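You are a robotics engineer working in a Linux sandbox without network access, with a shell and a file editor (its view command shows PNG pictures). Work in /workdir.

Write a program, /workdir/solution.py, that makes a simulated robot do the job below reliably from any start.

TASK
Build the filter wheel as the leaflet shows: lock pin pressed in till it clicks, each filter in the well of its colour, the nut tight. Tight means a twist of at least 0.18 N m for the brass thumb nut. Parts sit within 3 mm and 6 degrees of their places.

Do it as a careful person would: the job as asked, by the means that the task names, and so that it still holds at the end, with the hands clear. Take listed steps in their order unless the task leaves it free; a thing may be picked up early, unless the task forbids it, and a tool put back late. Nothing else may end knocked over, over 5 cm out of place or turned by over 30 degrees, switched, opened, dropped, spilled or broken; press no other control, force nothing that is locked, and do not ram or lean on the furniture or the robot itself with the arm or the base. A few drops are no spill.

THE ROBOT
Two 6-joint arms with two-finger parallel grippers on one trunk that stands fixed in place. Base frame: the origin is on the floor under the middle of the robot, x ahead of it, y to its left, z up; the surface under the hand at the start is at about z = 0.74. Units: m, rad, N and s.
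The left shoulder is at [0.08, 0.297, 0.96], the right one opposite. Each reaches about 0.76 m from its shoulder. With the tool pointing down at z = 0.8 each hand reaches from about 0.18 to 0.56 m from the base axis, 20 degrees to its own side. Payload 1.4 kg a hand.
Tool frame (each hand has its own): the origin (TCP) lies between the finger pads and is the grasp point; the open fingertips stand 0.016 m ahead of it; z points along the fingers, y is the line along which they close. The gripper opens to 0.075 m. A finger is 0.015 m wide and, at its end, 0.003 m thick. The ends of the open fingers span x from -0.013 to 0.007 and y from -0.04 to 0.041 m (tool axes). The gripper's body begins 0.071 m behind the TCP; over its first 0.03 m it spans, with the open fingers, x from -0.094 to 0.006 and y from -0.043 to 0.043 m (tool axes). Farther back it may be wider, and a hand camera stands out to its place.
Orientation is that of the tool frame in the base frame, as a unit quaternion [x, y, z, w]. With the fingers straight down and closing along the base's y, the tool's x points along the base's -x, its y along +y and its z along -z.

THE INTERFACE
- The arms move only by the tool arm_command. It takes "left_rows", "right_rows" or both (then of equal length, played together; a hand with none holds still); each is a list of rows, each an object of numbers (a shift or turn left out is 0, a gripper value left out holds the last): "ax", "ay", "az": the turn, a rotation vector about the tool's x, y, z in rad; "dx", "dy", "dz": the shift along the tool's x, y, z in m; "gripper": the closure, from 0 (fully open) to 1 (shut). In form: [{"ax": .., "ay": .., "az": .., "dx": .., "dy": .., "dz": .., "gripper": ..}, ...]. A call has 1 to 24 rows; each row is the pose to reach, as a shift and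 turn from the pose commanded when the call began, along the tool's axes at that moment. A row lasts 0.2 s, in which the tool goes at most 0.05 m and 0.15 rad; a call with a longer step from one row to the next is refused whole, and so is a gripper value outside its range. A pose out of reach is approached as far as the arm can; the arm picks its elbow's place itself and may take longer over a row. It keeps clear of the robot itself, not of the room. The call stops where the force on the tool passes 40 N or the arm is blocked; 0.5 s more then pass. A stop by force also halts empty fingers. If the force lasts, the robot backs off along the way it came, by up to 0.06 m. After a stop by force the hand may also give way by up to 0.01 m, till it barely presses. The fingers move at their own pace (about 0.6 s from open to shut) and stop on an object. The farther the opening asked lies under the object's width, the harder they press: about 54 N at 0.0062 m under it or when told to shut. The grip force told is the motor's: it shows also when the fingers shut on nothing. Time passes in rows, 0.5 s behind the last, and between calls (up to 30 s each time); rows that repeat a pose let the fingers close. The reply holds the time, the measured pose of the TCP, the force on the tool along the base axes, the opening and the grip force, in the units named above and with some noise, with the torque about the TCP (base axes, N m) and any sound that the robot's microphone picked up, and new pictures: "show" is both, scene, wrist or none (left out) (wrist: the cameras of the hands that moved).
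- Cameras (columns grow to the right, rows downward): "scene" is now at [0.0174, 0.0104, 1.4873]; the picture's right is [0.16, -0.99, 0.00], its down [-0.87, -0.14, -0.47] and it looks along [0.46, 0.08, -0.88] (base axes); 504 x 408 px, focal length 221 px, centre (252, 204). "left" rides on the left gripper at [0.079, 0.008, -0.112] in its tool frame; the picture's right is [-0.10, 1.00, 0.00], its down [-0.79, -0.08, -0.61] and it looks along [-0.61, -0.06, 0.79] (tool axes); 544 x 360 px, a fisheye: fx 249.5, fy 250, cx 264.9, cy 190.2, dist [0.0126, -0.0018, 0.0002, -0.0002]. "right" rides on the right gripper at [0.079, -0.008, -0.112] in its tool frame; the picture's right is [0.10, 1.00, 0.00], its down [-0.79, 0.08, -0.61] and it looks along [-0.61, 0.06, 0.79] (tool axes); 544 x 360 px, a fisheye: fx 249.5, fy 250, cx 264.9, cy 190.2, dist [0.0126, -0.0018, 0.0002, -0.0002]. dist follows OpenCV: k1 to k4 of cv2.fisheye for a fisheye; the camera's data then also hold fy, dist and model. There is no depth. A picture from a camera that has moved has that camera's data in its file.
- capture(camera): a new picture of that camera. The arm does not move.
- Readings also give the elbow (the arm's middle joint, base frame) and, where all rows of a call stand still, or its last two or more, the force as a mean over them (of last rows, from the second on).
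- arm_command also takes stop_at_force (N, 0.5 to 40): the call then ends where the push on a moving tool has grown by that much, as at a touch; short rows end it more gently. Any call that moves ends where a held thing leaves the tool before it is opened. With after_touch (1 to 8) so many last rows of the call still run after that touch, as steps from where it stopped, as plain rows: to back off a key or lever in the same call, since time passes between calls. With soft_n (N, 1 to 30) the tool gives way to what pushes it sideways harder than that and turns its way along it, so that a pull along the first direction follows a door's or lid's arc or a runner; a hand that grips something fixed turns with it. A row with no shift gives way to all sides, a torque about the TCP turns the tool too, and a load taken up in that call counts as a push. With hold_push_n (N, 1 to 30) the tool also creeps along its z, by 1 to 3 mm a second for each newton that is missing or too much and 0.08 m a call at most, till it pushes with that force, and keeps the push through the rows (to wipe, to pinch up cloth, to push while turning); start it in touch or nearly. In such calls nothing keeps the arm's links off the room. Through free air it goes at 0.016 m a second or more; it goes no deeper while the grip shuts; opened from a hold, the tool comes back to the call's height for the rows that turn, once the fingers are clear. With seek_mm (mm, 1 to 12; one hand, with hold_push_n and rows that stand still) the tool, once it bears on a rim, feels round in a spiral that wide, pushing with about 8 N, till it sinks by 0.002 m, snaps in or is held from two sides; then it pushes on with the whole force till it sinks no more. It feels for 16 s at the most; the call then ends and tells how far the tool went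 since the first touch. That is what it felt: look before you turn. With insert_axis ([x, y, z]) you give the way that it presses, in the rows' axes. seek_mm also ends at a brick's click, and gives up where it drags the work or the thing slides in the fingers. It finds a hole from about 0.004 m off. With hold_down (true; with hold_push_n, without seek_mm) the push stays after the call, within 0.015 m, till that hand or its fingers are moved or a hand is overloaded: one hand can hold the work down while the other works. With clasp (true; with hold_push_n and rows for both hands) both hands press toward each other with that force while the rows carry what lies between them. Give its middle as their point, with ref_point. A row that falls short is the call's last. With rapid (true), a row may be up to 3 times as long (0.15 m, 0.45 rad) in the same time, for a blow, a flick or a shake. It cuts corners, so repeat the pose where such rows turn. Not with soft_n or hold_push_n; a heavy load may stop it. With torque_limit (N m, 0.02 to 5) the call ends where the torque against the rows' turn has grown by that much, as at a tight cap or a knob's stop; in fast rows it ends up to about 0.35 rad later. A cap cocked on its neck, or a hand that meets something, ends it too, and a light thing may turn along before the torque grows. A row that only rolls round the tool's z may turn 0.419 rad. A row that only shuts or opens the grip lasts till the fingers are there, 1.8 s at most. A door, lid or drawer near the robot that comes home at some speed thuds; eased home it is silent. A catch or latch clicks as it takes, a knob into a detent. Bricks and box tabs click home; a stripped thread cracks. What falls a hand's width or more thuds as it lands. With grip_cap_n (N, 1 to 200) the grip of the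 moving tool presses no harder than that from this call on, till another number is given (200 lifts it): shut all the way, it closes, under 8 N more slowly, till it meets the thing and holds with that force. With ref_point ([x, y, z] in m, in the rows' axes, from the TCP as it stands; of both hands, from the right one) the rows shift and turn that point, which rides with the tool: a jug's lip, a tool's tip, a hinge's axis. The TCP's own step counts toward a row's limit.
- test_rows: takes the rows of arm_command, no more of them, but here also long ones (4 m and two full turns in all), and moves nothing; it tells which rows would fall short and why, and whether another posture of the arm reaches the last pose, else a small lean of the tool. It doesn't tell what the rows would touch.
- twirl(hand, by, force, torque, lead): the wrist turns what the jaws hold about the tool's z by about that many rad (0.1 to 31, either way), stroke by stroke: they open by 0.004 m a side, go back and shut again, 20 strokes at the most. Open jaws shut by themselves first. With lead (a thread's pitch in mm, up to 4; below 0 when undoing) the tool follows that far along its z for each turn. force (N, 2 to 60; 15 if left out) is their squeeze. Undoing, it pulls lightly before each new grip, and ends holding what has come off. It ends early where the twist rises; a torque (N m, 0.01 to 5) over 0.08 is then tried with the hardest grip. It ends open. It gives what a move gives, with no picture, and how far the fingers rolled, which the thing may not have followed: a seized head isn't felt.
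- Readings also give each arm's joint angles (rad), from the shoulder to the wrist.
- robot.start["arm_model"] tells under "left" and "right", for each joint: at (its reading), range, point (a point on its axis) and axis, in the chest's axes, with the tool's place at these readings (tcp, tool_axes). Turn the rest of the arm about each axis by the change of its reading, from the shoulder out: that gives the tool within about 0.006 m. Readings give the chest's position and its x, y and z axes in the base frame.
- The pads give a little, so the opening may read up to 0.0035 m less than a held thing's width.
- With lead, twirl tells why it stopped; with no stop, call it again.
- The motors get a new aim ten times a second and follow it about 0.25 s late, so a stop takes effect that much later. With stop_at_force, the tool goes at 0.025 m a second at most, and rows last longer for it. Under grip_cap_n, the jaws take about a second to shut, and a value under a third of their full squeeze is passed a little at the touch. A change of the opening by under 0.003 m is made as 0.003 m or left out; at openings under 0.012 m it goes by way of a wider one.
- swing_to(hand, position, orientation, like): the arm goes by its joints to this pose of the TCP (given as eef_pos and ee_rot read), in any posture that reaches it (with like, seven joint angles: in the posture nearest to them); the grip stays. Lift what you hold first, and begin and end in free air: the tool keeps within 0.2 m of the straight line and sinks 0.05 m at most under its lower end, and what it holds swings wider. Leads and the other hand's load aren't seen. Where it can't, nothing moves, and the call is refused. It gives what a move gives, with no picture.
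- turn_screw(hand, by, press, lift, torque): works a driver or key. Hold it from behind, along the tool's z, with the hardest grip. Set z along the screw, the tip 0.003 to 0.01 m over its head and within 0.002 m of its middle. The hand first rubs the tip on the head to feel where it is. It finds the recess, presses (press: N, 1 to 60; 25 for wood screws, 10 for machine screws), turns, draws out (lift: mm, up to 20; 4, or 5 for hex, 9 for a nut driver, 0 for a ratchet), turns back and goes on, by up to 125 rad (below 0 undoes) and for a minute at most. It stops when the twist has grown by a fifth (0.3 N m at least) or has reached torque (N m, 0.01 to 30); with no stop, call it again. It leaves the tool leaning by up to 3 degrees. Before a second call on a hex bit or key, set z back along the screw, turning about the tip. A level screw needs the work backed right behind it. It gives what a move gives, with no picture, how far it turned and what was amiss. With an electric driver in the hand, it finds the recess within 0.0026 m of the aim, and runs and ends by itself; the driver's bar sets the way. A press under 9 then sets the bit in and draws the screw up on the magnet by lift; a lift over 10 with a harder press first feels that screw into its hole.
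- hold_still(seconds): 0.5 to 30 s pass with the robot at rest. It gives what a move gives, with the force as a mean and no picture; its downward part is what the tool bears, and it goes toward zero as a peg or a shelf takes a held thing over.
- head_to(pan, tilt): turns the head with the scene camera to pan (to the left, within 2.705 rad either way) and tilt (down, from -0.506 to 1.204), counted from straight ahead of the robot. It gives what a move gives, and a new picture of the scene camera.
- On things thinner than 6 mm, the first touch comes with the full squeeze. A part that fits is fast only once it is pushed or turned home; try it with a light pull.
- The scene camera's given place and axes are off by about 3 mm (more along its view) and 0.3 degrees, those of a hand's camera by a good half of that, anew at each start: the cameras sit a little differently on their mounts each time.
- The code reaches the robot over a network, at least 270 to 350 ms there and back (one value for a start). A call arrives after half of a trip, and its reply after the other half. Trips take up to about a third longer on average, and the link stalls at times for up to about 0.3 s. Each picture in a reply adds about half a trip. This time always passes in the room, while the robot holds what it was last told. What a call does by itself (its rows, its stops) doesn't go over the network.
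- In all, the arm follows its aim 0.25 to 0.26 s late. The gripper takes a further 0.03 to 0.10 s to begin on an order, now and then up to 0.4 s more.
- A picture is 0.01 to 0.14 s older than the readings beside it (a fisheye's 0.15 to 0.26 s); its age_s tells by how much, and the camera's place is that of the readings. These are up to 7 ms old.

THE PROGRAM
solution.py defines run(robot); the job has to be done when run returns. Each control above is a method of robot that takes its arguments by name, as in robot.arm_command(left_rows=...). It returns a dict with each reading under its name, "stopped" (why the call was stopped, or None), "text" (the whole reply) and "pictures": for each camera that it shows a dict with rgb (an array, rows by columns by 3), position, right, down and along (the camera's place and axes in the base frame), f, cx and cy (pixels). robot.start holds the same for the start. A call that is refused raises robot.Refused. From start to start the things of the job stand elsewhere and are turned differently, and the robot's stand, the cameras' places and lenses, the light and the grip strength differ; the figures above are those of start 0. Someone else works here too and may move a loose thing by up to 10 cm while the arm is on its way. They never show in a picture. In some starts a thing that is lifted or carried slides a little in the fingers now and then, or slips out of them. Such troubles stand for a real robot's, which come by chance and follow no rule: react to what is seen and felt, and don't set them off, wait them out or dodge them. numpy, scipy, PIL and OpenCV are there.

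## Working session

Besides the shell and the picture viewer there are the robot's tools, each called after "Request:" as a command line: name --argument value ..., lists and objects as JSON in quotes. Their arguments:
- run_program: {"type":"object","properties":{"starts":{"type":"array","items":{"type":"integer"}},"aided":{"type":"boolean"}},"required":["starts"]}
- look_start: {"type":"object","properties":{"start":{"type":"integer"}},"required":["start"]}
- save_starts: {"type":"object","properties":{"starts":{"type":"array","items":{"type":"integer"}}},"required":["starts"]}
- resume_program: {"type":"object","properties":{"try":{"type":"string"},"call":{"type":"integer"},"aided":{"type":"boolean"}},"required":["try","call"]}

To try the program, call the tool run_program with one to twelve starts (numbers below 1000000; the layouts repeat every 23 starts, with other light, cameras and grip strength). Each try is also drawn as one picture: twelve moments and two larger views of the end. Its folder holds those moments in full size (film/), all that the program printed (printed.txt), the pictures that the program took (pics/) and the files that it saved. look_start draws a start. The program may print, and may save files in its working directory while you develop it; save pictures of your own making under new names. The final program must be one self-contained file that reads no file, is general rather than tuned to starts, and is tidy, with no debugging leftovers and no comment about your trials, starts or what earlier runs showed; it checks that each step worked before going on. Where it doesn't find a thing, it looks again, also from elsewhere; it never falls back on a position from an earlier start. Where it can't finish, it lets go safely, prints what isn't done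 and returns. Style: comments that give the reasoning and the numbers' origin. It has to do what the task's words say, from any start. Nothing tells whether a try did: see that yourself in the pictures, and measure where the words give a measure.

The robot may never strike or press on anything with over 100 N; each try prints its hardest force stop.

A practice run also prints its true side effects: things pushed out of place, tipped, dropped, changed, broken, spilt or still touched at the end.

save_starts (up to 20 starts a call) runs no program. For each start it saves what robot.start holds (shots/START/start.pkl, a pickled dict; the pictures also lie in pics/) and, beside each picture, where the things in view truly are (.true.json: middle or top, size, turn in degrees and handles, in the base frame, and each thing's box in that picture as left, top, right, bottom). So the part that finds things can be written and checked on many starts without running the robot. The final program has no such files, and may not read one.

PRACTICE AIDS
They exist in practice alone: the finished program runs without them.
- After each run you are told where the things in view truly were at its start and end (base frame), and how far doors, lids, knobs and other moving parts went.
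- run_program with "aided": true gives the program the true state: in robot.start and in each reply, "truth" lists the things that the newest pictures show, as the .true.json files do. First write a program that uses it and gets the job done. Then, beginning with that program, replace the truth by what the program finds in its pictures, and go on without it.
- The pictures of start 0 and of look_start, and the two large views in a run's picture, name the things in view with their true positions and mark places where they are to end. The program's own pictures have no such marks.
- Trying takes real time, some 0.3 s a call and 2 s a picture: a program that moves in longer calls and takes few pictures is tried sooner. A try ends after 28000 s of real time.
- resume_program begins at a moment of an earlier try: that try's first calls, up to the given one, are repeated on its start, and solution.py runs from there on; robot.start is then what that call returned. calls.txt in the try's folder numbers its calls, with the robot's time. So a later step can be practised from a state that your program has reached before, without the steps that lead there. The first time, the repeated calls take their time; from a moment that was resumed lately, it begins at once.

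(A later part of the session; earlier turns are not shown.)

View /workdir/tmp/a.png

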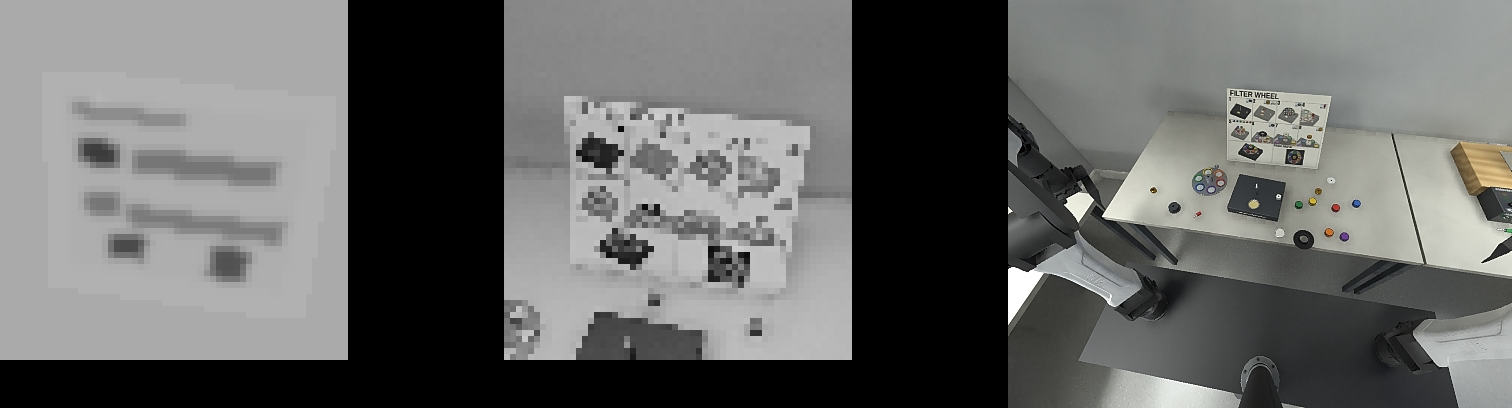

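```bash
cd /workdir && ls && cat build.sh && cat src/a_geom.py src/b_shapes.py
```

```text
build.sh
dev
pics
runs
shots
solution.py
src
start0
tmp
tools_view.py
#!/bin/bash
# concatenates the sources into dev/core.py
cd /workdir && cat src/[a-z]_*.py > dev/core.py
import itertools

import cv2
import numpy as np
from scipy.optimize import linear_sum_assignment
from scipy.spatial.transform import Rotation

MM = 1e-3
DEG = np.pi / 180
TABLE = 0.74
EX, EY, EZ = np.eye(3)
DOWN = np.diag([-1.0, 1.0, -1.0])       # fingers straight down, closing along the base's y


class Trouble(Exception):
    """A step did not work out."""


# ---------------------------------------------------------------- geometry

def rot(vector):
    return cv2.Rodrigues(np.asarray(vector, float))[0]


def rotvec(R):
    return Rotation.from_matrix(R).as_rotvec()


def unit(v):
    return v / (np.linalg.norm(v, axis=-1, keepdims=True) + 1e-12)


def skew(v):
    return np.array([[0, -v[2], v[1]], [v[2], 0, -v[0]], [-v[1], v[0], 0]])


def wrap(angle):
    return (angle + np.pi) % (2 * np.pi) - np.pi


def heading(v):
    return np.arctan2(v[1], v[0])


def pitch(v):
    return np.arctan2(v[0], v[2])


def polar(radius, angle, z=0.0):
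    return np.array([radius * np.cos(angle), radius * np.sin(angle), z])


def attitude(yaw, lean):
    """Tool axes for fingers that lean from the vertical toward the direction yaw.

    With a positive lean the hand's camera is on the low side."""
    return rot(yaw * EZ) @ rot(-lean * EY) @ DOWN


class Lens:
    """Pinhole or OpenCV fisheye projection, in the camera's axes."""

    def __init__(self, picture):
        self.f = np.array([picture['f'], picture.get('fy', picture['f'])], float)
        self.centre = np.array([picture['cx'], picture['cy']], float)
        self.bend = None if picture.get('dist') is None else [*picture['dist'][::-1], 1.0]

    def project(self, points):
        if self.bend is None:
            return points[..., :2] / np.maximum(points[..., 2:], MM) * self.f + self.centre
        off = np.linalg.norm(points[..., :2], axis=-1, keepdims=True) + 1e-12
        angle = np.arctan2(off, points[..., 2:])
        return points[..., :2] * angle * np.polyval(self.bend, angle ** 2) / off * self.f + self.centre

    def rays(self, pixels):
        flat = (pixels - self.centre) / self.f
        off = np.linalg.norm(flat, axis=-1, keepdims=True) + 1e-12
        if self.bend is None:
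            angle = np.arctan(off)
        else:
            angle = off
            for _ in range(3):
                angle = off / np.polyval(self.bend, angle ** 2)
        return np.concatenate([flat / off * np.sin(angle), np.cos(angle)], -1)


class Chain:
    """Kinematics of one arm, from robot.start['arm_model']."""

    JOINTS = [0, 1, 3, 4, 5, 6]         # the third of the seven readings is no real joint

    def __init__(self, start, side):
        model = start['arm_model'][side]
        origin, axes = np.array(start['chest position']), np.array(start['chest axes']).T
        self.home = np.array(model['at'])[self.JOINTS]
        self.low, self.high = np.array(model['range'])[self.JOINTS].T
        self.points = np.array(model['point'])[self.JOINTS] @ axes.T + origin
        self.axes = unit(np.array(model['axis'])[self.JOINTS] @ axes.T)
        self.tcp = axes @ model['tcp'] + origin
        self.tool = Rotation.from_matrix(axes @ np.array(model['tool_axes']).T).as_matrix()
        self.shoulder = self.points[0]
        rest = self.home.copy()
        rest[0] -= heading(np.cross(self.axes[1], EZ)) / self.axes[0, 2]
        rest[4] -= np.arcsin(self.axes[5] @ self.axes[3]) / (np.cross(self.axes[4], self.axes[5]) @ self.axes[3])
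        rest[5] = 0
        p, R, J, points = self.forward(rest)
        axes = J[3:].T
        wrist = points[5] + axes[5] * (axes[5] @ (points[4] - points[5]))
        self.rest = rest, R, axes, points, wrist, R.T @ (wrist - p)

    def forward(self, q):
        """Tool place, tool axes, 6 x 6 Jacobian, and a point on each joint's axis."""
        R, shift = np.eye(3), np.zeros(3)
        axes, points = np.empty((6, 3)), np.empty((6, 3))
        for i in range(6):
            axes[i], points[i] = R @ self.axes[i], R @ self.points[i] + shift
            R = R @ rot(self.axes[i] * (q[i] - self.home[i]))
            shift = points[i] - R @ self.points[i]
        p = R @ self.tcp + shift
        return p, R @ self.tool, np.hstack([np.cross(axes, p - points), axes]).T, points

    def inverse(self, p, R):
        """Joint angles, elbow up, for a tool pose, and how far (rad) they are from a stop or from
        a straight elbow; negative if the pose is out of reach.

        The arm is a base turn, three pitch joints in one plane, and a yaw and a roll joint whose
        axes meet. All is reckoned from a rest pose that has that plane along the base's x."""
        rest, tool, axes, points, wrist, in_tool = self.rest
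        target = p + R @ in_tool - self.shoulder
        back = rot(-heading(target) * EZ)
        turn = back @ R @ tool.T
        roll_axis = turn @ axes[5]
        swivel = np.arcsin(np.clip(roll_axis[1] / np.cross(axes[4], axes[5])[1], -1, 1))
        dip = wrap(pitch(roll_axis) - pitch(axes[5]))
        roll = cv2.Rodrigues(rot(-swivel * axes[4]) @ rot(-dip * EY) @ turn)[0].ravel() @ axes[5]
        span = back @ target + self.shoulder - rot(dip * EY) @ (wrist - points[3]) - points[1]
        upper, fore = points[2] - points[1], points[3] - points[2]
        a, b, c = (np.hypot(v[0], v[2]) for v in (upper, fore, span))
        lift, drop = np.arccos(np.clip([(a * a + c * c - b * b) / (2 * a * c),
                                        (b * b + c * c - a * a) / (2 * b * c)], -1, 1))
        first, second = pitch(span) - lift - pitch(upper), pitch(span) + drop - pitch(fore)
        q = rest + [heading(target) * axes[0, 2], first, second - first, dip - second, swivel, roll]
        bend = lift + drop - 0.15 if c < a + b else -0.15 - 10 * (c - a - b)
        return q, min(bend, np.min(q - self.low), np.min(self.high - q))

    def loads(self, q):
        """Each joint's torque from 1 kg at the elbow, at the wrist and in the hand, in N m."""
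        p, R, J, points = self.forward(q)
        torque = np.zeros(6)
        for place, carriers in ((points[2], 2), (points[3], 3), (p + R @ [-0.04, 0, -0.13], 6)):
            moments = np.cross(place - points[:carriers], -9.81 * EZ)
            torque[:carriers] += np.sum(J[3:, :carriers].T * moments, axis=1)
        return torque


# ---------------------------------------------------------------- shapes
#
# Sizes are in mm, each part with its origin in the middle of its underside. They are the
# parts' own, as measured with the hand cameras. Colours are linear RGB over the table's.

BLACK, GREY, STEEL = (0.05, 0.05, 0.05), (0.38, 0.4, 0.46), (1.3, 1.33, 1.4)
WHITE, BRASS, SLATE = (1.9, 1.95, 2.05), (0.6, 0.36, 0.04), (0.115, 0.125, 0.155)
GLOW, DARK = (1.7, 1.5, 0.7), (0.08, 0.08, 0.08)
TINTS = {'purple': (0.4, 0.13, 0.85), 'blue': (0.085, 0.31, 1.25), 'green': (0.07, 0.65, 0.19),
         'yellow': (1.6, 1.18, 0.06), 'orange': (1.6, 0.48, 0.07), 'red': (1.18, 0.08, 0.075)}
# The wells lie on a 52 mm circle, at these angles from the turret's tab.
WELLS = {name: polar(52 * MM, angle * DEG) for name, angle in
         dict(purple=210, blue=150, green=90, yellow=30, orange=330, red=270).items()}
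WINDOW = np.array([0, -52, 38]) * MM
SOCKET = np.array([88, 0, 38]) * MM


class Tube:
    """An upright cylinder, perhaps with holes (x, y, radius) right through it."""

    def __init__(self, colour, radius, low, high, at=(0, 0), bore=0, holes=(), bevel=0.0,
                 edges='top foot wall bore'):
        self.colour, self.edges = np.array(colour), edges.split()
        self.radius, self.low, self.high, self.bevel = np.array([radius, low, high, bevel]) * MM
        self.at, self.bore = np.array([*at[:2], 0]) * MM, bore * MM
        self.holes = [np.array(hole) * MM for hole in ([(*at[:2], bore)] if bore else holes)]
        self.middle = self.at + EZ * (self.low + self.high) / 2
        self.span = np.hypot(self.radius, (self.high - self.low) / 2)

    @staticmethod
    def chord(origin, rays, x, y, radius):
        """Where rays enter and leave an endless upright cylinder (NaN for a miss)."""
        offset, flat = origin[:2] - (x, y), rays[:, :2]
        a, b = np.sum(flat * flat, axis=1) + 1e-12, flat @ offset
        square = b * b - a * (offset @ offset - radius ** 2)
        root = np.sqrt(np.where(square > 0, square, np.nan))
        return (-b - root) / a, (-b + root) / a

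    def hit(self, origin, rays):
        """Distance along each ray (inf for a miss) and the surface's normal there."""
        faces = (np.array([[self.low], [self.high]]) - origin[2]) / (rays[:, 2] + 1e-12)
        enter, leave = self.chord(origin, rays, *self.at[:2], self.radius)
        near, far = np.maximum(enter, faces.min(0)), np.minimum(leave, faces.max(0))
        outward = (origin + near[:, None] * rays - self.at) * [1, 1, 0] / self.radius
        normals = np.where((near > enter)[:, None], -np.sign(rays[:, 2:]) * EZ, outward)
        for hole in self.holes:
            enter, leave = self.chord(origin, rays, *hole)
            inside = (enter < near) & (near < leave)
            near = np.where(inside, leave, near)
            normals[inside] = -0.8 * EZ     # little light gets into a hole
        return np.where((near < far) & (near > 0), near, np.inf), normals

    def curves(self, step):
        """Edges as (points, tangents, outward directions, radius of rounding)."""
        rims = (('top', self.radius - self.bevel, self.high - self.bevel, 1, 1, self.bevel),
                ('foot', self.radius - self.bevel, self.low + self.bevel, 1, -1, self.bevel),
                ('bore', self.bore, self.high, -1, 1, 0))
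        for name, radius, z, out, up, rounding in rims:
            if name in self.edges and radius > 0:
                count = int(np.clip(2 * np.pi * radius / step, 8, 80))
                angles = (np.arange(count) + 0.5) * 2 * np.pi / count
                radial = np.c_[np.cos(angles), np.sin(angles), 0 * angles]
                yield (self.at + radius * radial + z * EZ, np.cross(EZ, radial),
                       unit(out * radial + up * EZ), rounding, name)
        if 'wall' in self.edges:
            for sense in (1, -1):
                yield line(self.at + (self.low + self.bevel) * EZ,
                           self.at + (self.high - self.bevel) * EZ, step, None, self.radius,
                           'wall', sense)

    def gap(self, points):
        """Distance of points from the solid, holes not counted; negative inside."""
        out = np.linalg.norm((points - self.at)[:, :2], axis=1) - self.radius
        up = np.maximum(self.low - points[:, 2], points[:, 2] - self.high)
        return np.hypot(np.maximum(out, 0), np.maximum(up, 0)) + np.minimum(np.maximum(out, up), 0)


def line(a, b, step, outward, rounding, name, sense=1):
    count = int(np.clip(np.linalg.norm(b - a) / step, 1, 30))
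    points = a + np.outer((np.arange(count) + 0.5) / count, b - a)
    tangents = np.tile(sense * unit(b - a), (count, 1))
    return points, tangents, None if outward is None else np.tile(outward, (count, 1)), rounding, name


class Block:
    """A convex solid: all points with normal . point <= offset for each (normal, offset)."""

    def __init__(self, colour, planes, middle, span, lines=()):
        planes = np.array(planes, float)
        planes /= np.linalg.norm(planes[:, :3], axis=1, keepdims=True)
        self.colour, self.normals, self.offsets = np.array(colour), planes[:, :3], planes[:, 3] * MM
        self.middle, self.span, self.lines = np.array(middle) * MM, span * MM, lines

    def hit(self, origin, rays):
        slope = rays @ self.normals.T + 1e-12
        reach = (self.offsets - self.normals @ origin) / slope
        entries = np.where(slope < 0, reach, -np.inf)
        near, far = entries.max(1), np.where(slope > 0, reach, np.inf).min(1)
        return np.where((near < far) & (near > 0), near, np.inf), self.normals[entries.argmax(1)]

    def curves(self, step):
        for k, (a, b, outward, rounding) in enumerate(self.lines):
            yield line(np.array(a) * MM, np.array(b) * MM, step, unit(np.array(outward, float)),
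                       rounding * MM, k)

    def gap(self, points):
        beyond = points @ self.normals.T - self.offsets
        return beyond.max(1)


def box(colour, low, high, rounding=None):
    """An upright box; with a radius of rounding its twelve edges can be fitted to a picture."""
    low, high = np.array(low, float), np.array(high, float)
    middle, half, lines = (low + high) / 2, (high - low) / 2, []
    if rounding is not None:
        for axis, signs in itertools.product(range(3), itertools.product((-1, 1), repeat=2)):
            outward, along = np.insert(signs, axis, 0), np.eye(3)[axis] * (half[axis] - 2 * rounding)
            centre = middle + outward * (half - rounding)
            lines.append((centre - along, centre + along, outward, rounding))
    planes = np.vstack([np.c_[np.eye(3), high], -np.c_[np.eye(3), low]])
    return Block(colour, planes, middle, np.linalg.norm(half), lines)


def cell(tint):
    return [Tube(BLACK, 15.95, 0, 14.8, bevel=0.3),
            Tube(tint, 15.96, 5, 10.8, edges='top'),
            Tube(tint, 13.05, 14.8, 15.1, edges='top')]


def leaflet():
    """An A3 sheet that leans back by 30 degrees, with its pictures as dark patches."""
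    up, back = np.array([0.5, 0, 0.866]), np.array([0.866, 0, -0.5])

    def patch(shade, left, right, low, high, proud=0.3, deep=0):
        planes = [(*up, high), (*-up, -low), (*EY, -left), (*-EY, right), (*-back, proud), (*back, deep)]
        middle = up * (low + high) / 2 - EY * (left + right) / 2
        return Block((shade,) * 3, planes, middle, np.hypot(right - left, high - low) / 2 + deep)

    return [patch(1.4, -212, 212, 0, 303, proud=0, deep=6),
            patch(0.2, -145, -60, 22, 72), patch(0.25, 62, 142, 9, 74),
            patch(0.5, -190, -120, 105, 148), patch(0.55, -102, 199, 92, 130),
            patch(0.15, -194, -117, 193, 237), patch(0.5, -93, 172, 190, 232),
            patch(0.6, -206, 0, 272, 292)]


SHAPES = {
    'floor': [box((np.nan,) * 3, (-1500, -1500, -2), (0, 1500, -1))],   # masks what lies off the table
    'leaflet': leaflet(),
    'lamp': [box(SLATE, (-100, -88, 1.4), (104, 88, 38), rounding=4),
             Tube(STEEL, 22.1, 38, 41, at=WINDOW / MM, bore=18.5, edges='top'),
             Tube(GLOW, 18.5, 38, 38.2, at=WINDOW / MM, edges=''),
             Tube(WHITE, 8.85, 38, 51, at=SOCKET / MM, bore=3.1, edges='top wall bore'),
             Tube(SLATE, 5, 38, 86, edges=''),
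             Tube(GREY, 3, 86, 104, edges='')],
    'turret': [Tube(GREY, 78, 0.4, 4.2, holes=[(*well[:2] / MM, 14) for well in WELLS.values()],
                    edges='top foot'),
               Tube(GREY, 10.5, 0.4, 4.1, at=SOCKET / MM, bore=3.5, edges='top foot'),
               Tube(GREY, 15, 4.2, 34, bore=5.5, edges='top wall bore'),
               *[Tube(TINTS[name], 20.4, 4.2, 9, at=well / MM, bore=16.5, edges='top foot bore')
                 for name, well in WELLS.items()]],
    'collar': [Tube(BRASS, 12, 0, 14, bore=5.5, bevel=0.3, edges='top foot wall')],
    'diffuser': [Tube(WHITE, 17.7, 0, 11.9, edges='top')],
    'pin': [Tube(TINTS['red'], 7, 14, 34, bevel=0.8), Tube(GREY, 2.5, 0, 14, edges='wall')],
    'holder': [Tube(SLATE, 24, 0, 2.5, edges='top foot'), Tube(SLATE, 20, 2.5, 20, bore=4, edges='top wall')],
    **{name: cell(tint) for name, tint in TINTS.items()},
    'keeper': [Tube(BLACK, 39.1, 0, 2, bore=15.5, edges='top foot'), Tube(BLACK, 19.5, 2, 14, bore=15.5)],
    'washer': [Tube(WHITE, 17.85, 0, 10, bore=3.4, edges='top bore')],
    'nut': [Tube(BRASS, 14.1, 0, 15, bore=3.1, bevel=0.3, edges='top wall bore')],
}


def hand_shape(opening):
    """The two wedge fingers and the gripper's body, in the tool's axes."""
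    solids, half = [], opening / 2 / MM
    for s in (-1, 1):
        common = [(1, 0, 0, 6.6), (0, -s, 0, -half), (0, 0, 1, 16.8), (0, 0, -1, 75),
                  (-1, 0, 0.895, 19.3), (0, s, 0, half + 24)]
        corners = [(-34, 1.1, -16.5), (-6.9, -0.5, 13.8), (6, 0, 16.85), (6.6, 2.7, 17.1),
                   (6.65, 7.67, -11.2), (6.8, 20.4, -42)]
        corners = [(x, s * (half + y), z) for x, y, z in corners]
        outline = [(a, b, out, 0) for a, b, out in
                   zip(corners, corners[1:], [(0, -s, 0), (0, -s, 0), EZ, (0, s, 0), (0, s, 0)])]
        middle = (-30, s * (half + 10), -35)
        solids += [Block(DARK, common + [(0, s, 0.176, half + 5.7)], middle, 70, outline),
                   Block(DARK, common + [(0, s, 0.412, half + 3.1)], middle, 70)]
    # The body is marked as of unknown colour, which masks it in the pictures.
    return solids + [box((np.nan,) * 3, (-94, -max(half + 30, 55), -200), (9, max(half + 30, 55), -57))]
```

```bash
cd /workdir && cat src/c_vision.py
```

```text
# ---------------------------------------------------------------- what is where
#
# One Kalman filter holds the errors of all poses: parts, cameras, and the arms' joints. The
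# pictures then place the parts relative to the real fingers, whatever the motors read.

class Belief:
    def __init__(self):
        self.x, self.P = np.zeros(0), np.zeros((0, 0))

    def add(self, spread):
        slot = np.arange(len(spread)) + len(self.x)
        self.x, self.P = np.pad(self.x, (0, len(slot))), np.pad(self.P, (0, len(slot)))
        self.loosen(slot, spread)
        return slot

    def loosen(self, slot, spread):
        self.P[slot, slot] += np.square(spread)

    def fade(self, slot, keep, spread):
        """Keep only a share of what is known about these errors."""
        self.x[slot] *= keep
        self.P[slot] *= np.reshape(keep, (-1, 1))
        self.P[:, slot] *= keep
        self.loosen(slot, np.sqrt(1 - np.square(keep)) * spread)

    def solve(self, prior, H, miss, weight):
        """One Gauss-Newton step on the measurements and the prior; gives the new covariance."""
        weighted = H.T * weight
        P = np.linalg.solve(np.eye(len(prior)) + self.P @ weighted @ H, self.P)
        self.x = prior + P @ (weighted @ (miss + H @ (self.x - prior)))
        return (P + P.T) / 2


def spreads(side, up, tilt, turn):
    """Standard deviations of a pose, from mm and degrees."""
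    return np.array([side * MM, side * MM, up * MM, tilt * DEG, tilt * DEG, turn * DEG])


class Frame:
    """A pose relative to a parent frame (None: the base), with six errors in the belief."""

    def __init__(self, belief, parent, p, R, spread):
        self.belief, self.slot = belief, belief.add(np.zeros(6))
        self.put(parent, p, R, spread)

    def put(self, parent, p, R, spread):
        self.parent, self.p, self.R = parent, np.array(p, float), R
        self.belief.fade(self.slot, np.zeros(6), spread)

    def local(self):
        error = self.belief.x[self.slot]
        return self.p + error[:3], rot(error[3:]) @ self.R

    def pose(self):
        p, R = self.local()
        if self.parent is None:
            return p, R
        origin, axes = self.parent.pose()
        return origin + axes @ p, axes @ R

    def point(self, offset):
        p, R = self.pose()
        return p + R @ offset

    def jacobian(self, at):
        """How each error shifts (rows 0-2) and turns (3-5) a point that rides on this frame."""
        if self.parent is None:
            J, axes = np.zeros((6, len(self.belief.x))), np.eye(3)
        else:
            J, axes = self.parent.jacobian(at), self.parent.pose()[1]
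        J[:3, self.slot[:3]] = J[3:, self.slot[3:]] = axes
        J[:3, self.slot[3:]] = -skew(at - self.pose()[0]) @ axes
        return J

    def attach(self, parent, spread):
        """From now on ride on another frame, from the present pose and with what is known of it."""
        (p, R), (origin, axes) = self.pose(), parent.pose()
        change = np.eye(len(self.belief.x))
        change[self.slot] = np.kron(np.eye(2), axes.T) @ (self.jacobian(p) - parent.jacobian(p))
        self.belief.P = change @ self.belief.P @ change.T
        self.belief.x[self.slot] = 0
        self.parent, self.p, self.R = parent, axes.T @ (p - origin), axes.T @ R
        self.belief.loosen(self.slot, spread)


class Body(Frame):
    """A part: a frame with a shape."""

    def __init__(self, belief, name):
        super().__init__(belief, None, np.zeros(3), np.eye(3), np.zeros(6))
        self.name, self.solids, self.known = name, SHAPES[name], False
        self.middle = self.solids[0].middle
        self.span = max(np.linalg.norm(s.middle - self.middle) + s.span for s in self.solids)
        self.loose = np.zeros(6)        # how it can get out of place where it is now


class Hand:
    """The true pose of a tool. The arm's mount is off a little, and each joint is off from its
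    reading by a constant, by a sag that goes with its load, and by a rest that changes as the
    arm moves (play, mostly)."""

    OFFSET = np.array([12, 18, 18, 45, 30, 50]) * 1e-3      # the 2 to 6 degrees sit in the wrist
    SAG = np.array([0, 0.4, 1.8, 8, 1, 0]) * 1e-3           # rad per N m of Chain.loads
    REST = np.array([2.5, 1.5, 2.5, 2.5, 1.5, 1.5]) * 1e-3
    name = 'hand'

    def __init__(self, belief, start, side):
        self.belief, self.side, self.chain = belief, side, Chain(start, side)
        self.slot = belief.add(np.r_[self.OFFSET, 0.5 * self.SAG + 5e-4, self.REST])
        self.mount = Frame(belief, None, self.chain.shoulder, np.eye(3),
                           np.array([10 * MM, 4 * MM, 4 * MM, 0.005, 0.015, 0]))
        # At the start the tool's pose is known from the arm's model, to more digits than it reads.
        self.q, picture = self.chain.home, start['pictures'][side]
        self.lens_at = self.chain.tool.T @ (picture['position'] - self.chain.tcp)
        self.lens_axes = self.chain.tool.T @ camera_axes(picture)
        self.camera = Frame(belief, self, self.lens_at, self.lens_axes, spreads(1.6, 1.8, 0.15, 0.15))
        self.middle, self.span = np.array([-0.02, 0, -0.03]), 0.2
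        self.read(start)

    def read(self, reply):
        # Angles and quaternion come rounded to about 0.1 degrees; a picture's axes are finer.
        picture = (reply.get('pictures') or {}).get(self.side)
        angles = np.array(reply[self.side + '_joint angles'])[Chain.JOINTS]
        R = camera_axes(picture) @ self.lens_axes.T if picture else self.chain.forward(angles)[1]
        q = self.chain.inverse(np.array(reply[self.side + '_eef_pos']), R)[0]
        keep = np.full(6, np.exp(-np.linalg.norm(q - self.q) / 1.0))
        keep[0] *= np.exp(-abs(q[0] - self.q[0]) / 0.01)    # the base joint has play both ways
        self.belief.fade(self.slot[12:], keep, self.REST)
        self.q, self.torque = q, self.chain.loads(q)
        self.opening = reply[self.side + '_opening']
        self.solids = hand_shape(self.opening)

    def error(self, torque):
        offset, sag, rest = self.belief.x[self.slot].reshape(3, 6)
        return offset + (self.SAG + sag) * torque + rest

    def pose(self):
        p, R = self.chain.forward(self.q + self.error(self.torque))[:2]
        origin, axes = self.mount.pose()
        return origin + axes @ (p - self.chain.shoulder), axes @ R

    def joints_for(self, p, R):
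        """The joint readings at which the tool truly has this pose, and their margin."""
        origin, axes = self.mount.pose()
        q, margin = self.chain.inverse(self.chain.shoulder + (p - origin) @ axes, axes.T @ R)
        q = q - self.error(self.chain.loads(q))
        return q, min(margin, np.min(q - self.chain.low), np.min(self.chain.high - q))

    def jacobian(self, at):
        joints = self.chain.forward(self.q + self.error(self.torque))[2]
        joints[:3] -= skew(at - self.pose()[0]) @ joints[3:]
        J = self.mount.jacobian(at)
        J[:, self.slot] = np.hstack([joints, joints * self.torque, joints])
        return J


def camera_axes(picture):
    axes = np.array([picture['right'], picture['down'], picture['along']], float).T
    return Rotation.from_matrix(axes).as_matrix()


def cast(scene, eye, rays):
    """Trace rays into a list of (body, place, axes): distance, colour, and index of the body."""
    depth, colour = np.full(len(rays), np.inf), np.ones((len(rays), 3))
    owner = np.full(len(rays), -1)
    for k, (body, p, R) in enumerate(scene):
        origin, local = (eye - p) @ R, rays @ R
        if not passing(origin, local, body).size:
            continue
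        for solid in body.solids:
            some = passing(origin, local, solid)
            if some.size:
                reach, normals = solid.hit(origin, local[some])
                first = reach < depth[some]
                some = some[first]
                depth[some], owner[some] = reach[first], k
                colour[some] = np.outer(np.interp(normals[first] @ R[2], (-1, 0, 1), (0.1, 0.35, 1)), solid.colour)
    return depth, colour, owner


def passing(origin, rays, thing):
    """Which rays pass through a thing's bounding sphere."""
    offset = thing.middle - origin
    square = offset @ offset - thing.span ** 2
    return np.flatnonzero(rays @ offset > (np.sqrt(square) if square > 0 else -np.inf))


def sample(image, pixels, how=cv2.INTER_LINEAR):
    return cv2.remap(image, pixels.astype(np.float32), None, how, borderMode=cv2.BORDER_REPLICATE)


def features(colour):
    """Log brightness and two log colour ratios: a shadow or a colour cast only shifts them."""
    mix = np.array([[1, 1, 1], [2.5, -2.5, 0], [1.25, 1.25, -2.5]]).T / 3
    floor = 0.05 + 0.08 * colour.max(-1, keepdims=True)
    return (np.log(colour + floor) @ mix).astype(np.float32)


class View:
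    """A picture, and the frame of the camera that took it."""

    def __init__(self, picture, camera):
        self.camera, self.lens = camera, Lens(picture)
        # Blur mixes light, not its code, so edges are measured in linear light.
        light = (np.asarray(picture['rgb'], np.float32) / 255) ** 2.2
        self.size = np.array(light.shape[1::-1])
        # The table is the largest bright surface; its colour serves as white.
        flat = light[::4, ::4].reshape(-1, 3)
        ranked = flat[np.argsort(flat.sum(1))]
        white = np.median(ranked[int(0.7 * len(flat)):int(0.95 * len(flat))], axis=0)
        self.light = light / white
        self.features = features(self.light)

    def project(self, points):
        p, R = self.camera.pose()
        return self.lens.project((points - p) @ R)

    def rays(self, pixels):
        return self.lens.rays(pixels) @ self.camera.pose()[1].T

    def inside(self, pixels):
        ok = np.all((pixels > 3) & (pixels < self.size - 4), axis=-1)
        if self.lens.bend is not None:      # the fisheye's corners are black
            ok &= np.linalg.norm(pixels - self.lens.centre, axis=-1) < 258
        return ok

    def slopes(self, points):
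        """Pixels per metre at these points: one 2 x 3 matrix each."""
        moved = self.project(points[:, None] + np.vstack([np.zeros(3), 1e-5 * np.eye(3)]))
        return (moved[:, 1:] - moved[:, :1]).transpose(0, 2, 1) / 1e-5

    def sensitivity(self, body, points, slopes):
        """How the belief's errors move points of a body along directions of the picture."""
        origin = body.pose()[0]
        relative = body.jacobian(origin) - self.camera.jacobian(origin)
        return np.hstack([slopes, np.cross(points - origin, slopes)]) @ relative

    def template(self, scene, k):
        """Render the scene's k-th body with a rim of its surroundings.

        Gives the pixel grid, features, weights, and the share of the body that can be seen."""
        body, p, R = scene[k]
        eye = self.camera.pose()[0]
        ring = np.vstack([curve[0] for curve in Tube(DARK, body.span / MM, 0, 0).curves(body.span / 2)
                          if curve[4] == 'top'])
        middle = p + R @ body.middle
        toward = unit(middle - eye)
        across = unit(np.cross(toward, self.camera.pose()[1][:, 0]))
        outline = self.project(middle + ring[:, :1] * across * 1.15 + ring[:, 1:2] * np.cross(toward, across) * 1.15)
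        low, high = np.maximum(outline.min(0) - 3, -30), np.minimum(outline.max(0) + 3, self.size + 30)
        if np.any(high - low < 6) or toward @ self.camera.pose()[1][:, 2] < 0:
            return None
        step = max(1, int(np.ceil(max(high - low) / 64)))
        grid = np.stack(np.meshgrid(*[np.arange(int(a), b, step) for a, b in zip(low, high)]), -1)
        rays = self.rays(grid.reshape(-1, 2))
        _, colour, owner = cast(scene, eye, rays)
        colour, owner = colour.reshape(*grid.shape[:2], 3), owner.reshape(grid.shape[:2])
        usable = self.inside(grid) & ~np.isnan(colour[..., 0])
        own = (owner == k) & usable
        whole = np.sum(cast(scene[k:k + 1], eye, rays)[2] == 0)
        if own.sum() < 12:
            return None
        rim = 2 * int(np.clip(0.15 * np.sqrt(own.sum()), 2, 4)) + 1
        weight = cv2.dilate(own.astype(np.uint8), np.ones((rim, rim))) * usable
        hand = np.isin(owner, [i for i, thing in enumerate(scene) if thing[0].name == 'hand'])
        weight *= 1 - cv2.dilate(hand.astype(np.uint8), np.ones((3, 3)))
        looks = features(cv2.GaussianBlur(np.nan_to_num(colour), (0, 0), 0.7))
        return grid, looks, weight.astype(np.float32), own.sum() / whole

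    def match(self, grid, looks, weight, reach):
        """Agreement (-1 to 1) of a template with the picture, for each shift up to reach px."""
        step = grid[0, 1, 0] - grid[0, 0, 0]
        count = int(np.ceil(reach / step))
        spans = [grid[0, 0, i] + step * np.arange(-count, grid.shape[1 - i] + count) for i in (0, 1)]
        patch = sample(self.features, np.stack(np.meshgrid(*spans), -1))
        weight = weight / (weight.sum() + 1e-6)
        looks = looks - np.tensordot(weight, looks, 2)

        def mean(image, kernel=weight):
            return cv2.matchTemplate(image, kernel, cv2.TM_CCORR)

        variance = mean(np.sum(patch ** 2, axis=2)) - sum(mean(plane) ** 2 for plane in cv2.split(patch))
        own = np.sum(weight * np.sum(looks ** 2, axis=2))
        agreement = 2 * mean(patch, looks * weight[..., None]) / (variance + own + 1e-3)
        shifts = step * np.arange(-count, count + 1)
        return agreement, np.stack(np.meshgrid(shifts, shifts), -1)

    def edges(self, scene, k):
        """Points on the visible edges of the scene's k-th body, in its own axes, with their
        tangents and the step in colour to be expected across them."""
        body, p, R = scene[k]
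        eye = self.camera.pose()[0]
        origin = (eye - p) @ R
        pixel = max(np.linalg.norm(body.middle - origin), 0.12) / self.lens.f[0]
        found = []
        for j, solid in enumerate(body.solids):
            for points, tangents, outward, rounding, name in solid.curves(4 * pixel):
                sight = unit(points - origin)
                side = unit(np.cross(sight, tangents))
                if outward is None:     # a wall's outline: where the line of sight grazes it
                    back = rounding / np.linalg.norm(np.cross(points - origin, tangents), axis=1)[:, None]
                    side = side * np.sqrt(np.maximum(1 - back ** 2, 0)) - back * np.cross(tangents, side)
                else:                   # a rounded edge: its outline if it has one, else its middle
                    facing = np.sum(side * outward, axis=1, keepdims=True)
                    side = np.where(np.abs(facing) > 0.7, side * np.sign(facing), outward)
                slack = np.full((len(points), 1), 0 if outward is None else rounding)
                found.append(np.hstack([points + rounding * side, tangents, slack]))
                self.tags += [(body.name, j, name)] * len(points)
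        points, tangents, slack = np.split(np.vstack(found), [3, 6], axis=1)
        world = p + points @ R.T
        pixels, normals, _ = self.across(world, tangents @ R.T)
        aside = normals * (1.2 + 0.5 * slack / pixel)
        depth, colour, _ = cast(scene, eye, self.rays(np.vstack([pixels, pixels - aside, pixels + aside])))
        _, before, after = np.split(colour, 3)
        contrast = np.linalg.norm(np.sqrt(after) - np.sqrt(before), axis=1)
        keep = depth[:len(points)] > np.linalg.norm(world - eye, axis=1) - 1.5 * MM - 1.5 * slack[:, 0]
        keep &= self.inside(pixels) & (contrast > 0.2)
        self.tags = [t for t, ok in zip(self.tags, keep) if ok]
        return points[keep], tangents[keep], unit(after - before)[keep]

    def across(self, points, tangents):
        """Pixels of edge points, the edge's normals there, and pixels per metre along those."""
        slopes = self.slopes(points)
        normals = unit(np.einsum('nij,nj->ni', slopes, tangents))[:, ::-1] * [-1, 1]
        return self.project(points), normals, np.einsum('ni,nij->nj', normals, slopes)

    def measure(self, body, points, tangents, steps, reach):
        """Find the edges within reach px: sensitivities, misses in px, and trust (0 to 1)."""
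        p, R = body.pose()
        world = p + points @ R.T
        pixels, normals, slopes = self.across(world, tangents @ R.T)
        offsets = np.arange(-reach - 1, reach + 1.01, 0.25)
        track = pixels[:, None] + offsets[:, None] * normals[:, None]
        along = (normals[:, ::-1] * [-1, 1])[:, None]
        profile = sum(sample(self.light, track + k * along, cv2.INTER_CUBIC) for k in (-1, 0, 1)) / 3
        rise = np.einsum('nsc,nc->ns', profile[:, 4:] - profile[:, :-4], steps)
        before, peak, after = rise[:, :-2], rise[:, 1:-1], rise[:, 2:]
        offsets = offsets[3:-3]
        score = np.where((peak >= before) & (peak > after), peak, 0) * np.exp(-(offsets / reach) ** 2)
        best = np.arange(len(points)), score.argmax(1)
        a, b, c = before[best], peak[best], after[best]
        miss = offsets[best[1]] + 0.125 * np.clip((a - c) / (a - 2 * b + c - 1e-9), -1, 1)
        # Grain grows about as the root of the brightness.
        strength = np.maximum(b, 0) * (score[best] > 0) / np.sqrt(np.abs(profile).mean((1, 2)) + 0.02)
        return self.sensitivity(body, world, slopes), miss, np.clip(strength / 0.25 - 0.2, 0, 1)


class World:
    """The parts, the hands and the cameras, as far as the pictures have shown them."""

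    LYING = spreads(10, 0.1, 0.1, 10)       # on the table, place known roughly

    def __init__(self, start):
        self.belief = Belief()
        self.table = Frame(self.belief, None, TABLE * EZ, np.eye(3), spreads(0, 2, 0, 0))
        self.head = Frame(self.belief, None, np.zeros(3), np.eye(3), np.zeros(6))
        self.hands = {side: Hand(self.belief, start, side) for side in ('left', 'right')}
        self.parts = {name: Body(self.belief, name) for name in SHAPES}
        self.offers = {}

    def head_view(self, picture):
        self.head.put(None, picture['position'], camera_axes(picture), spreads(3, 4, 0.3, 0.3))
        return View(picture, self.head)

    def scene(self, view=None):
        things = [part for part in self.parts.values() if part.known]
        if view is not None and view.camera.parent is not None:
            things.append(view.camera.parent)
        return [(thing, *thing.pose()) for thing in things]

    @staticmethod
    def resting(name, place, yaw):
        """A part's pose on the table; the pin lies on the side of its head."""
        if name != 'pin':
            return np.array([*place[:2], 0]), rot(yaw * EZ)
        R = rot(yaw * EZ) @ rot(-90 * DEG * EY)
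        return np.array([*place[:2], 7 * MM]) - R @ SHAPES['pin'][0].middle, R

    def lay(self, part, place, yaw):
        part.put(self.table, *self.resting(part.name, place, yaw), self.LYING)
        part.known, part.loose = True, self.LYING

    def candidates(self, view, part, low, high):
        """Search a rectangle of the table for a part: a list of (agreement, place, yaw)."""
        eye, top = view.camera.pose()[0], self.table.pose()[0]
        height = top[2] + (7 * MM if part.name == 'pin' else part.middle[2] * (part.name != 'leaflet'))
        yaws = np.arange(0, 360, 10 if part.name in ('lamp', 'turret', 'pin') else 360) * DEG
        if part.name == 'leaflet':
            yaws = np.arange(-18, 19, 3) * DEG
        masks = [thing for thing in self.scene(view) if thing[0].name in ('floor', 'hand')]

        def template(place, yaw, others=()):
            p, R = self.resting(part.name, place, yaw)
            return view.template([(part, p + top, R), *others], 0)

        def peaks(place, drawn, reach, count):
            agreement, shifts = view.match(*drawn[:3], reach)
            tops = (agreement == cv2.dilate(agreement, np.ones((5, 5)))) & (agreement > 0.25)
            order = np.argsort(-agreement[tops])[:count]
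            rays = view.rays(view.project(np.array([*place[:2], height])) + shifts[tops][order])
            return zip(agreement[tops][order], eye + rays * (height - eye[2]) / rays[:, 2:])

        # A part looks much the same over a tile that is a quarter of its distance wide.
        tile = 0.25 * np.linalg.norm(np.r_[(low + high) / 2, height] - eye)
        counts = np.ceil((high - low) / tile).astype(int)
        rough = []
        for index in np.ndindex(*counts):
            place = low + (np.array(index) + 0.5) * (high - low) / counts
            drawn = [d for d in (template(place, yaw) for yaw in yaws[::3]) if d is not None]
            drawn = [d for d in drawn if d[0].shape == drawn[0][0].shape]
            if drawn:
                blend = drawn[0][0], np.mean([d[1] for d in drawn], 0), np.max([d[2] for d in drawn], 0)
                scale = np.abs(view.slopes(np.array([[*place, height]]))[0, :, :2]).sum(1).max()
                rough += [(score, spot) for score, spot in peaks(place, blend, 0.55 * tile * scale, 3)
                          if np.all((spot[:2] > low) & (spot[:2] < high))]
        found, tried = [], []
        for _, spot in sorted(rough, key=lambda entry: -entry[0]):
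            if len(tried) < (3 if len(yaws) > 1 else 6) and all(
                    np.linalg.norm(spot - old) > part.span for old in tried):
                tried.append(spot)
                drawn = [(template(spot, yaw, masks), yaw) for yaw in yaws]
                fits = [(*peak, yaw) for d, yaw in drawn if d is not None
                        for peak in peaks(spot, d, 0.12 * np.ptp(d[0][0, :, 0]) + 2, 1)]
                found += [max(fits, key=lambda fit: fit[0])] if fits else []
        return sorted(found, key=lambda entry: -entry[0])

    def find_table_edge(self, view):
        """The table's front edge is the step from dark to bright that runs along the base's y."""
        x, y = np.meshgrid(np.arange(0.12, 0.5, 0.002), np.arange(-0.25, 0.45, 0.01))
        ground = sample(view.light, view.project(np.dstack([x, y, np.full_like(x, TABLE)])))
        profile = np.median(np.minimum(ground.mean(2), 0.6), axis=0)
        edge = x[0, 2 + np.argmax(profile[4:] - profile[:-4])]
        self.lay(self.parts['floor'], (edge + 5 * MM, 0), 0)

    def survey(self, view):
        """Find the parts not yet known anywhere within the arms' reach."""
        if not self.parts['floor'].known:
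            self.find_table_edge(view)
        low, high = np.array([self.parts['floor'].p[0] - 0.01, -0.5]), np.array([0.85, 0.75])
        for name in ('lamp', 'turret', 'leaflet'):
            part = self.parts[name]
            found = [] if part.known else self.candidates(view, part, low, high)
            self.offers[name] = found
            if found and found[0][0] > 0.45:
                self.lay(part, *found[0][1:])
        # The small parts resemble each other, so the spots are shared out among them as a whole.
        wanted, spots, offers = [part for part in self.parts.values() if not part.known], [], {}
        for i, part in enumerate(wanted):
            self.offers[part.name] = self.candidates(view, part, low, high)
            for agreement, place, yaw in self.offers[part.name]:
                if agreement > 0.45 and self.room(place[None], part)[0] > 0:
                    near = [j for j, spot in enumerate(spots) if np.linalg.norm(spot - place) < 16 * MM]
                    spots += [] if near else [place]
                    offers.setdefault((i, near[0] if near else len(spots) - 1), (agreement, place, yaw))
        worth = np.zeros((len(wanted), len(spots)))
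        for pair, offer in offers.items():
            worth[pair] = offer[0] ** 3
        for pair in zip(*linear_sum_assignment(-worth)):
            if pair in offers:
                self.lay(wanted[pair[0]], *offers[pair][1:])
        return self.observe(view)

    def room(self, points, *apart):
        """How far each point is from the nearest known thing, those named left out."""
        room = np.full(len(points), np.inf)
        centre = points.mean(0)
        extent = np.linalg.norm(points - centre, axis=1).max()
        for body, p, R in self.scene():
            near = np.linalg.norm(p + R @ body.middle - centre) < body.span + extent + 0.05
            if near and body not in apart and body.name != 'floor':
                local = (points - p) @ R
                room = np.minimum(room, np.min([solid.gap(local) for solid in body.solids], axis=0))
        return room

    def observe(self, view):
        """Bring the belief into line with a picture.

        Gives each part's agreement with it, for the parts that should be in plain view."""
        belief, scene = self.belief, self.scene(view)
        agreements, spotted = {}, {}
        for k, (body, p, R) in enumerate(scene):
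            drawn = None if body.name in ('hand', 'floor', 'leaflet') else view.template(scene, k)
            if drawn is None or drawn[3] < 0.3:
                continue
            centre = (p + R @ body.middle)[None]
            H = view.sensitivity(body, np.repeat(centre, 2, 0), view.slopes(centre)[0])
            free = H[:, body.slot] * body.loose
            sigma = np.sqrt(np.linalg.eigvalsh(H @ belief.P @ H.T)[-1])
            agreement, shifts = view.match(*drawn[:3], min(3 * sigma + 0.5 * np.linalg.norm(free) + 4, 70))
            best = np.unravel_index(agreement.argmax(), agreement.shape)
            agreements[body.name] = agreement[best]
            if agreement[best] > 0.5:
                step = shifts[0, 1, 0] - shifts[0, 0, 0]
                spotted[body] = H, shifts[best], 0.6 * step + 0.1 * np.linalg.norm(shifts[best]) + 0.3
        self.sort_out(spotted)
        prior = belief.x.copy()
        if spotted:
            H, miss, sigma = (np.concatenate([entry[i] * np.ones((2, 1) if i == 0 else 2)
                                              for entry in spotted.values()]) for i in range(3))
            belief.solve(prior, H, miss, sigma ** -2.0)
        bodies = list(spotted) + [thing[0] for thing in scene if thing[0].name == 'hand']
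        P = belief.P
        for reaches in ((5, 3.5), (2.5, 2, 1.5)):
            scene, outlines, self.tags = self.scene(view), {}, {}
            for k, (body, _, _) in enumerate(scene):
                if body in bodies:
                    view.tags = []
                    outline = view.edges(scene, k)
                    if len(outline[0]) >= 6:
                        outlines[body], self.tags[body] = outline, view.tags
            for reach in reaches if outlines else ():
                rows, self.last = [], {}
                for body, outline in outlines.items():
                    H, miss, trust = view.measure(body, *outline, reach)
                    self.last[body] = outline, miss, trust
                    # The errors along one outline hang together: it counts as 12 to 30 points.
                    share = min(1, (30 if body.span > 0.06 else 12) / len(miss))
                    rows.append((H, miss, share * trust / (0.3 ** 2 + (0.9 * miss / reach) ** 2)))
                P = belief.solve(prior, *map(np.concatenate, zip(*rows)))
        belief.P = P
        return agreements

    def sort_out(self, spotted):
        """A part found where the others don't allow it has been moved: free its place."""
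        freed = []
        while spotted:
            bodies = list(spotted)
            H = np.vstack([spotted[body][0] for body in bodies])
            miss = np.concatenate([spotted[body][1] for body in bodies])
            noise = np.repeat([spotted[body][2] ** 2 for body in bodies], 2)
            inverse = np.linalg.inv(H @ self.belief.P @ H.T + np.diag(noise))
            pull = (inverse @ miss).reshape(-1, 2)
            odd = [v @ np.linalg.solve(inverse[2 * i:2 * i + 2, 2 * i:2 * i + 2], v) for i, v in enumerate(pull)]
            if max(odd) < 11:       # chi-square with two degrees of freedom, 99.6 %
                return
            body = bodies[int(np.argmax(odd))]
            if body in freed:
                del spotted[body]
            else:
                freed.append(body)
                self.belief.loosen(body.slot, body.loose)
```

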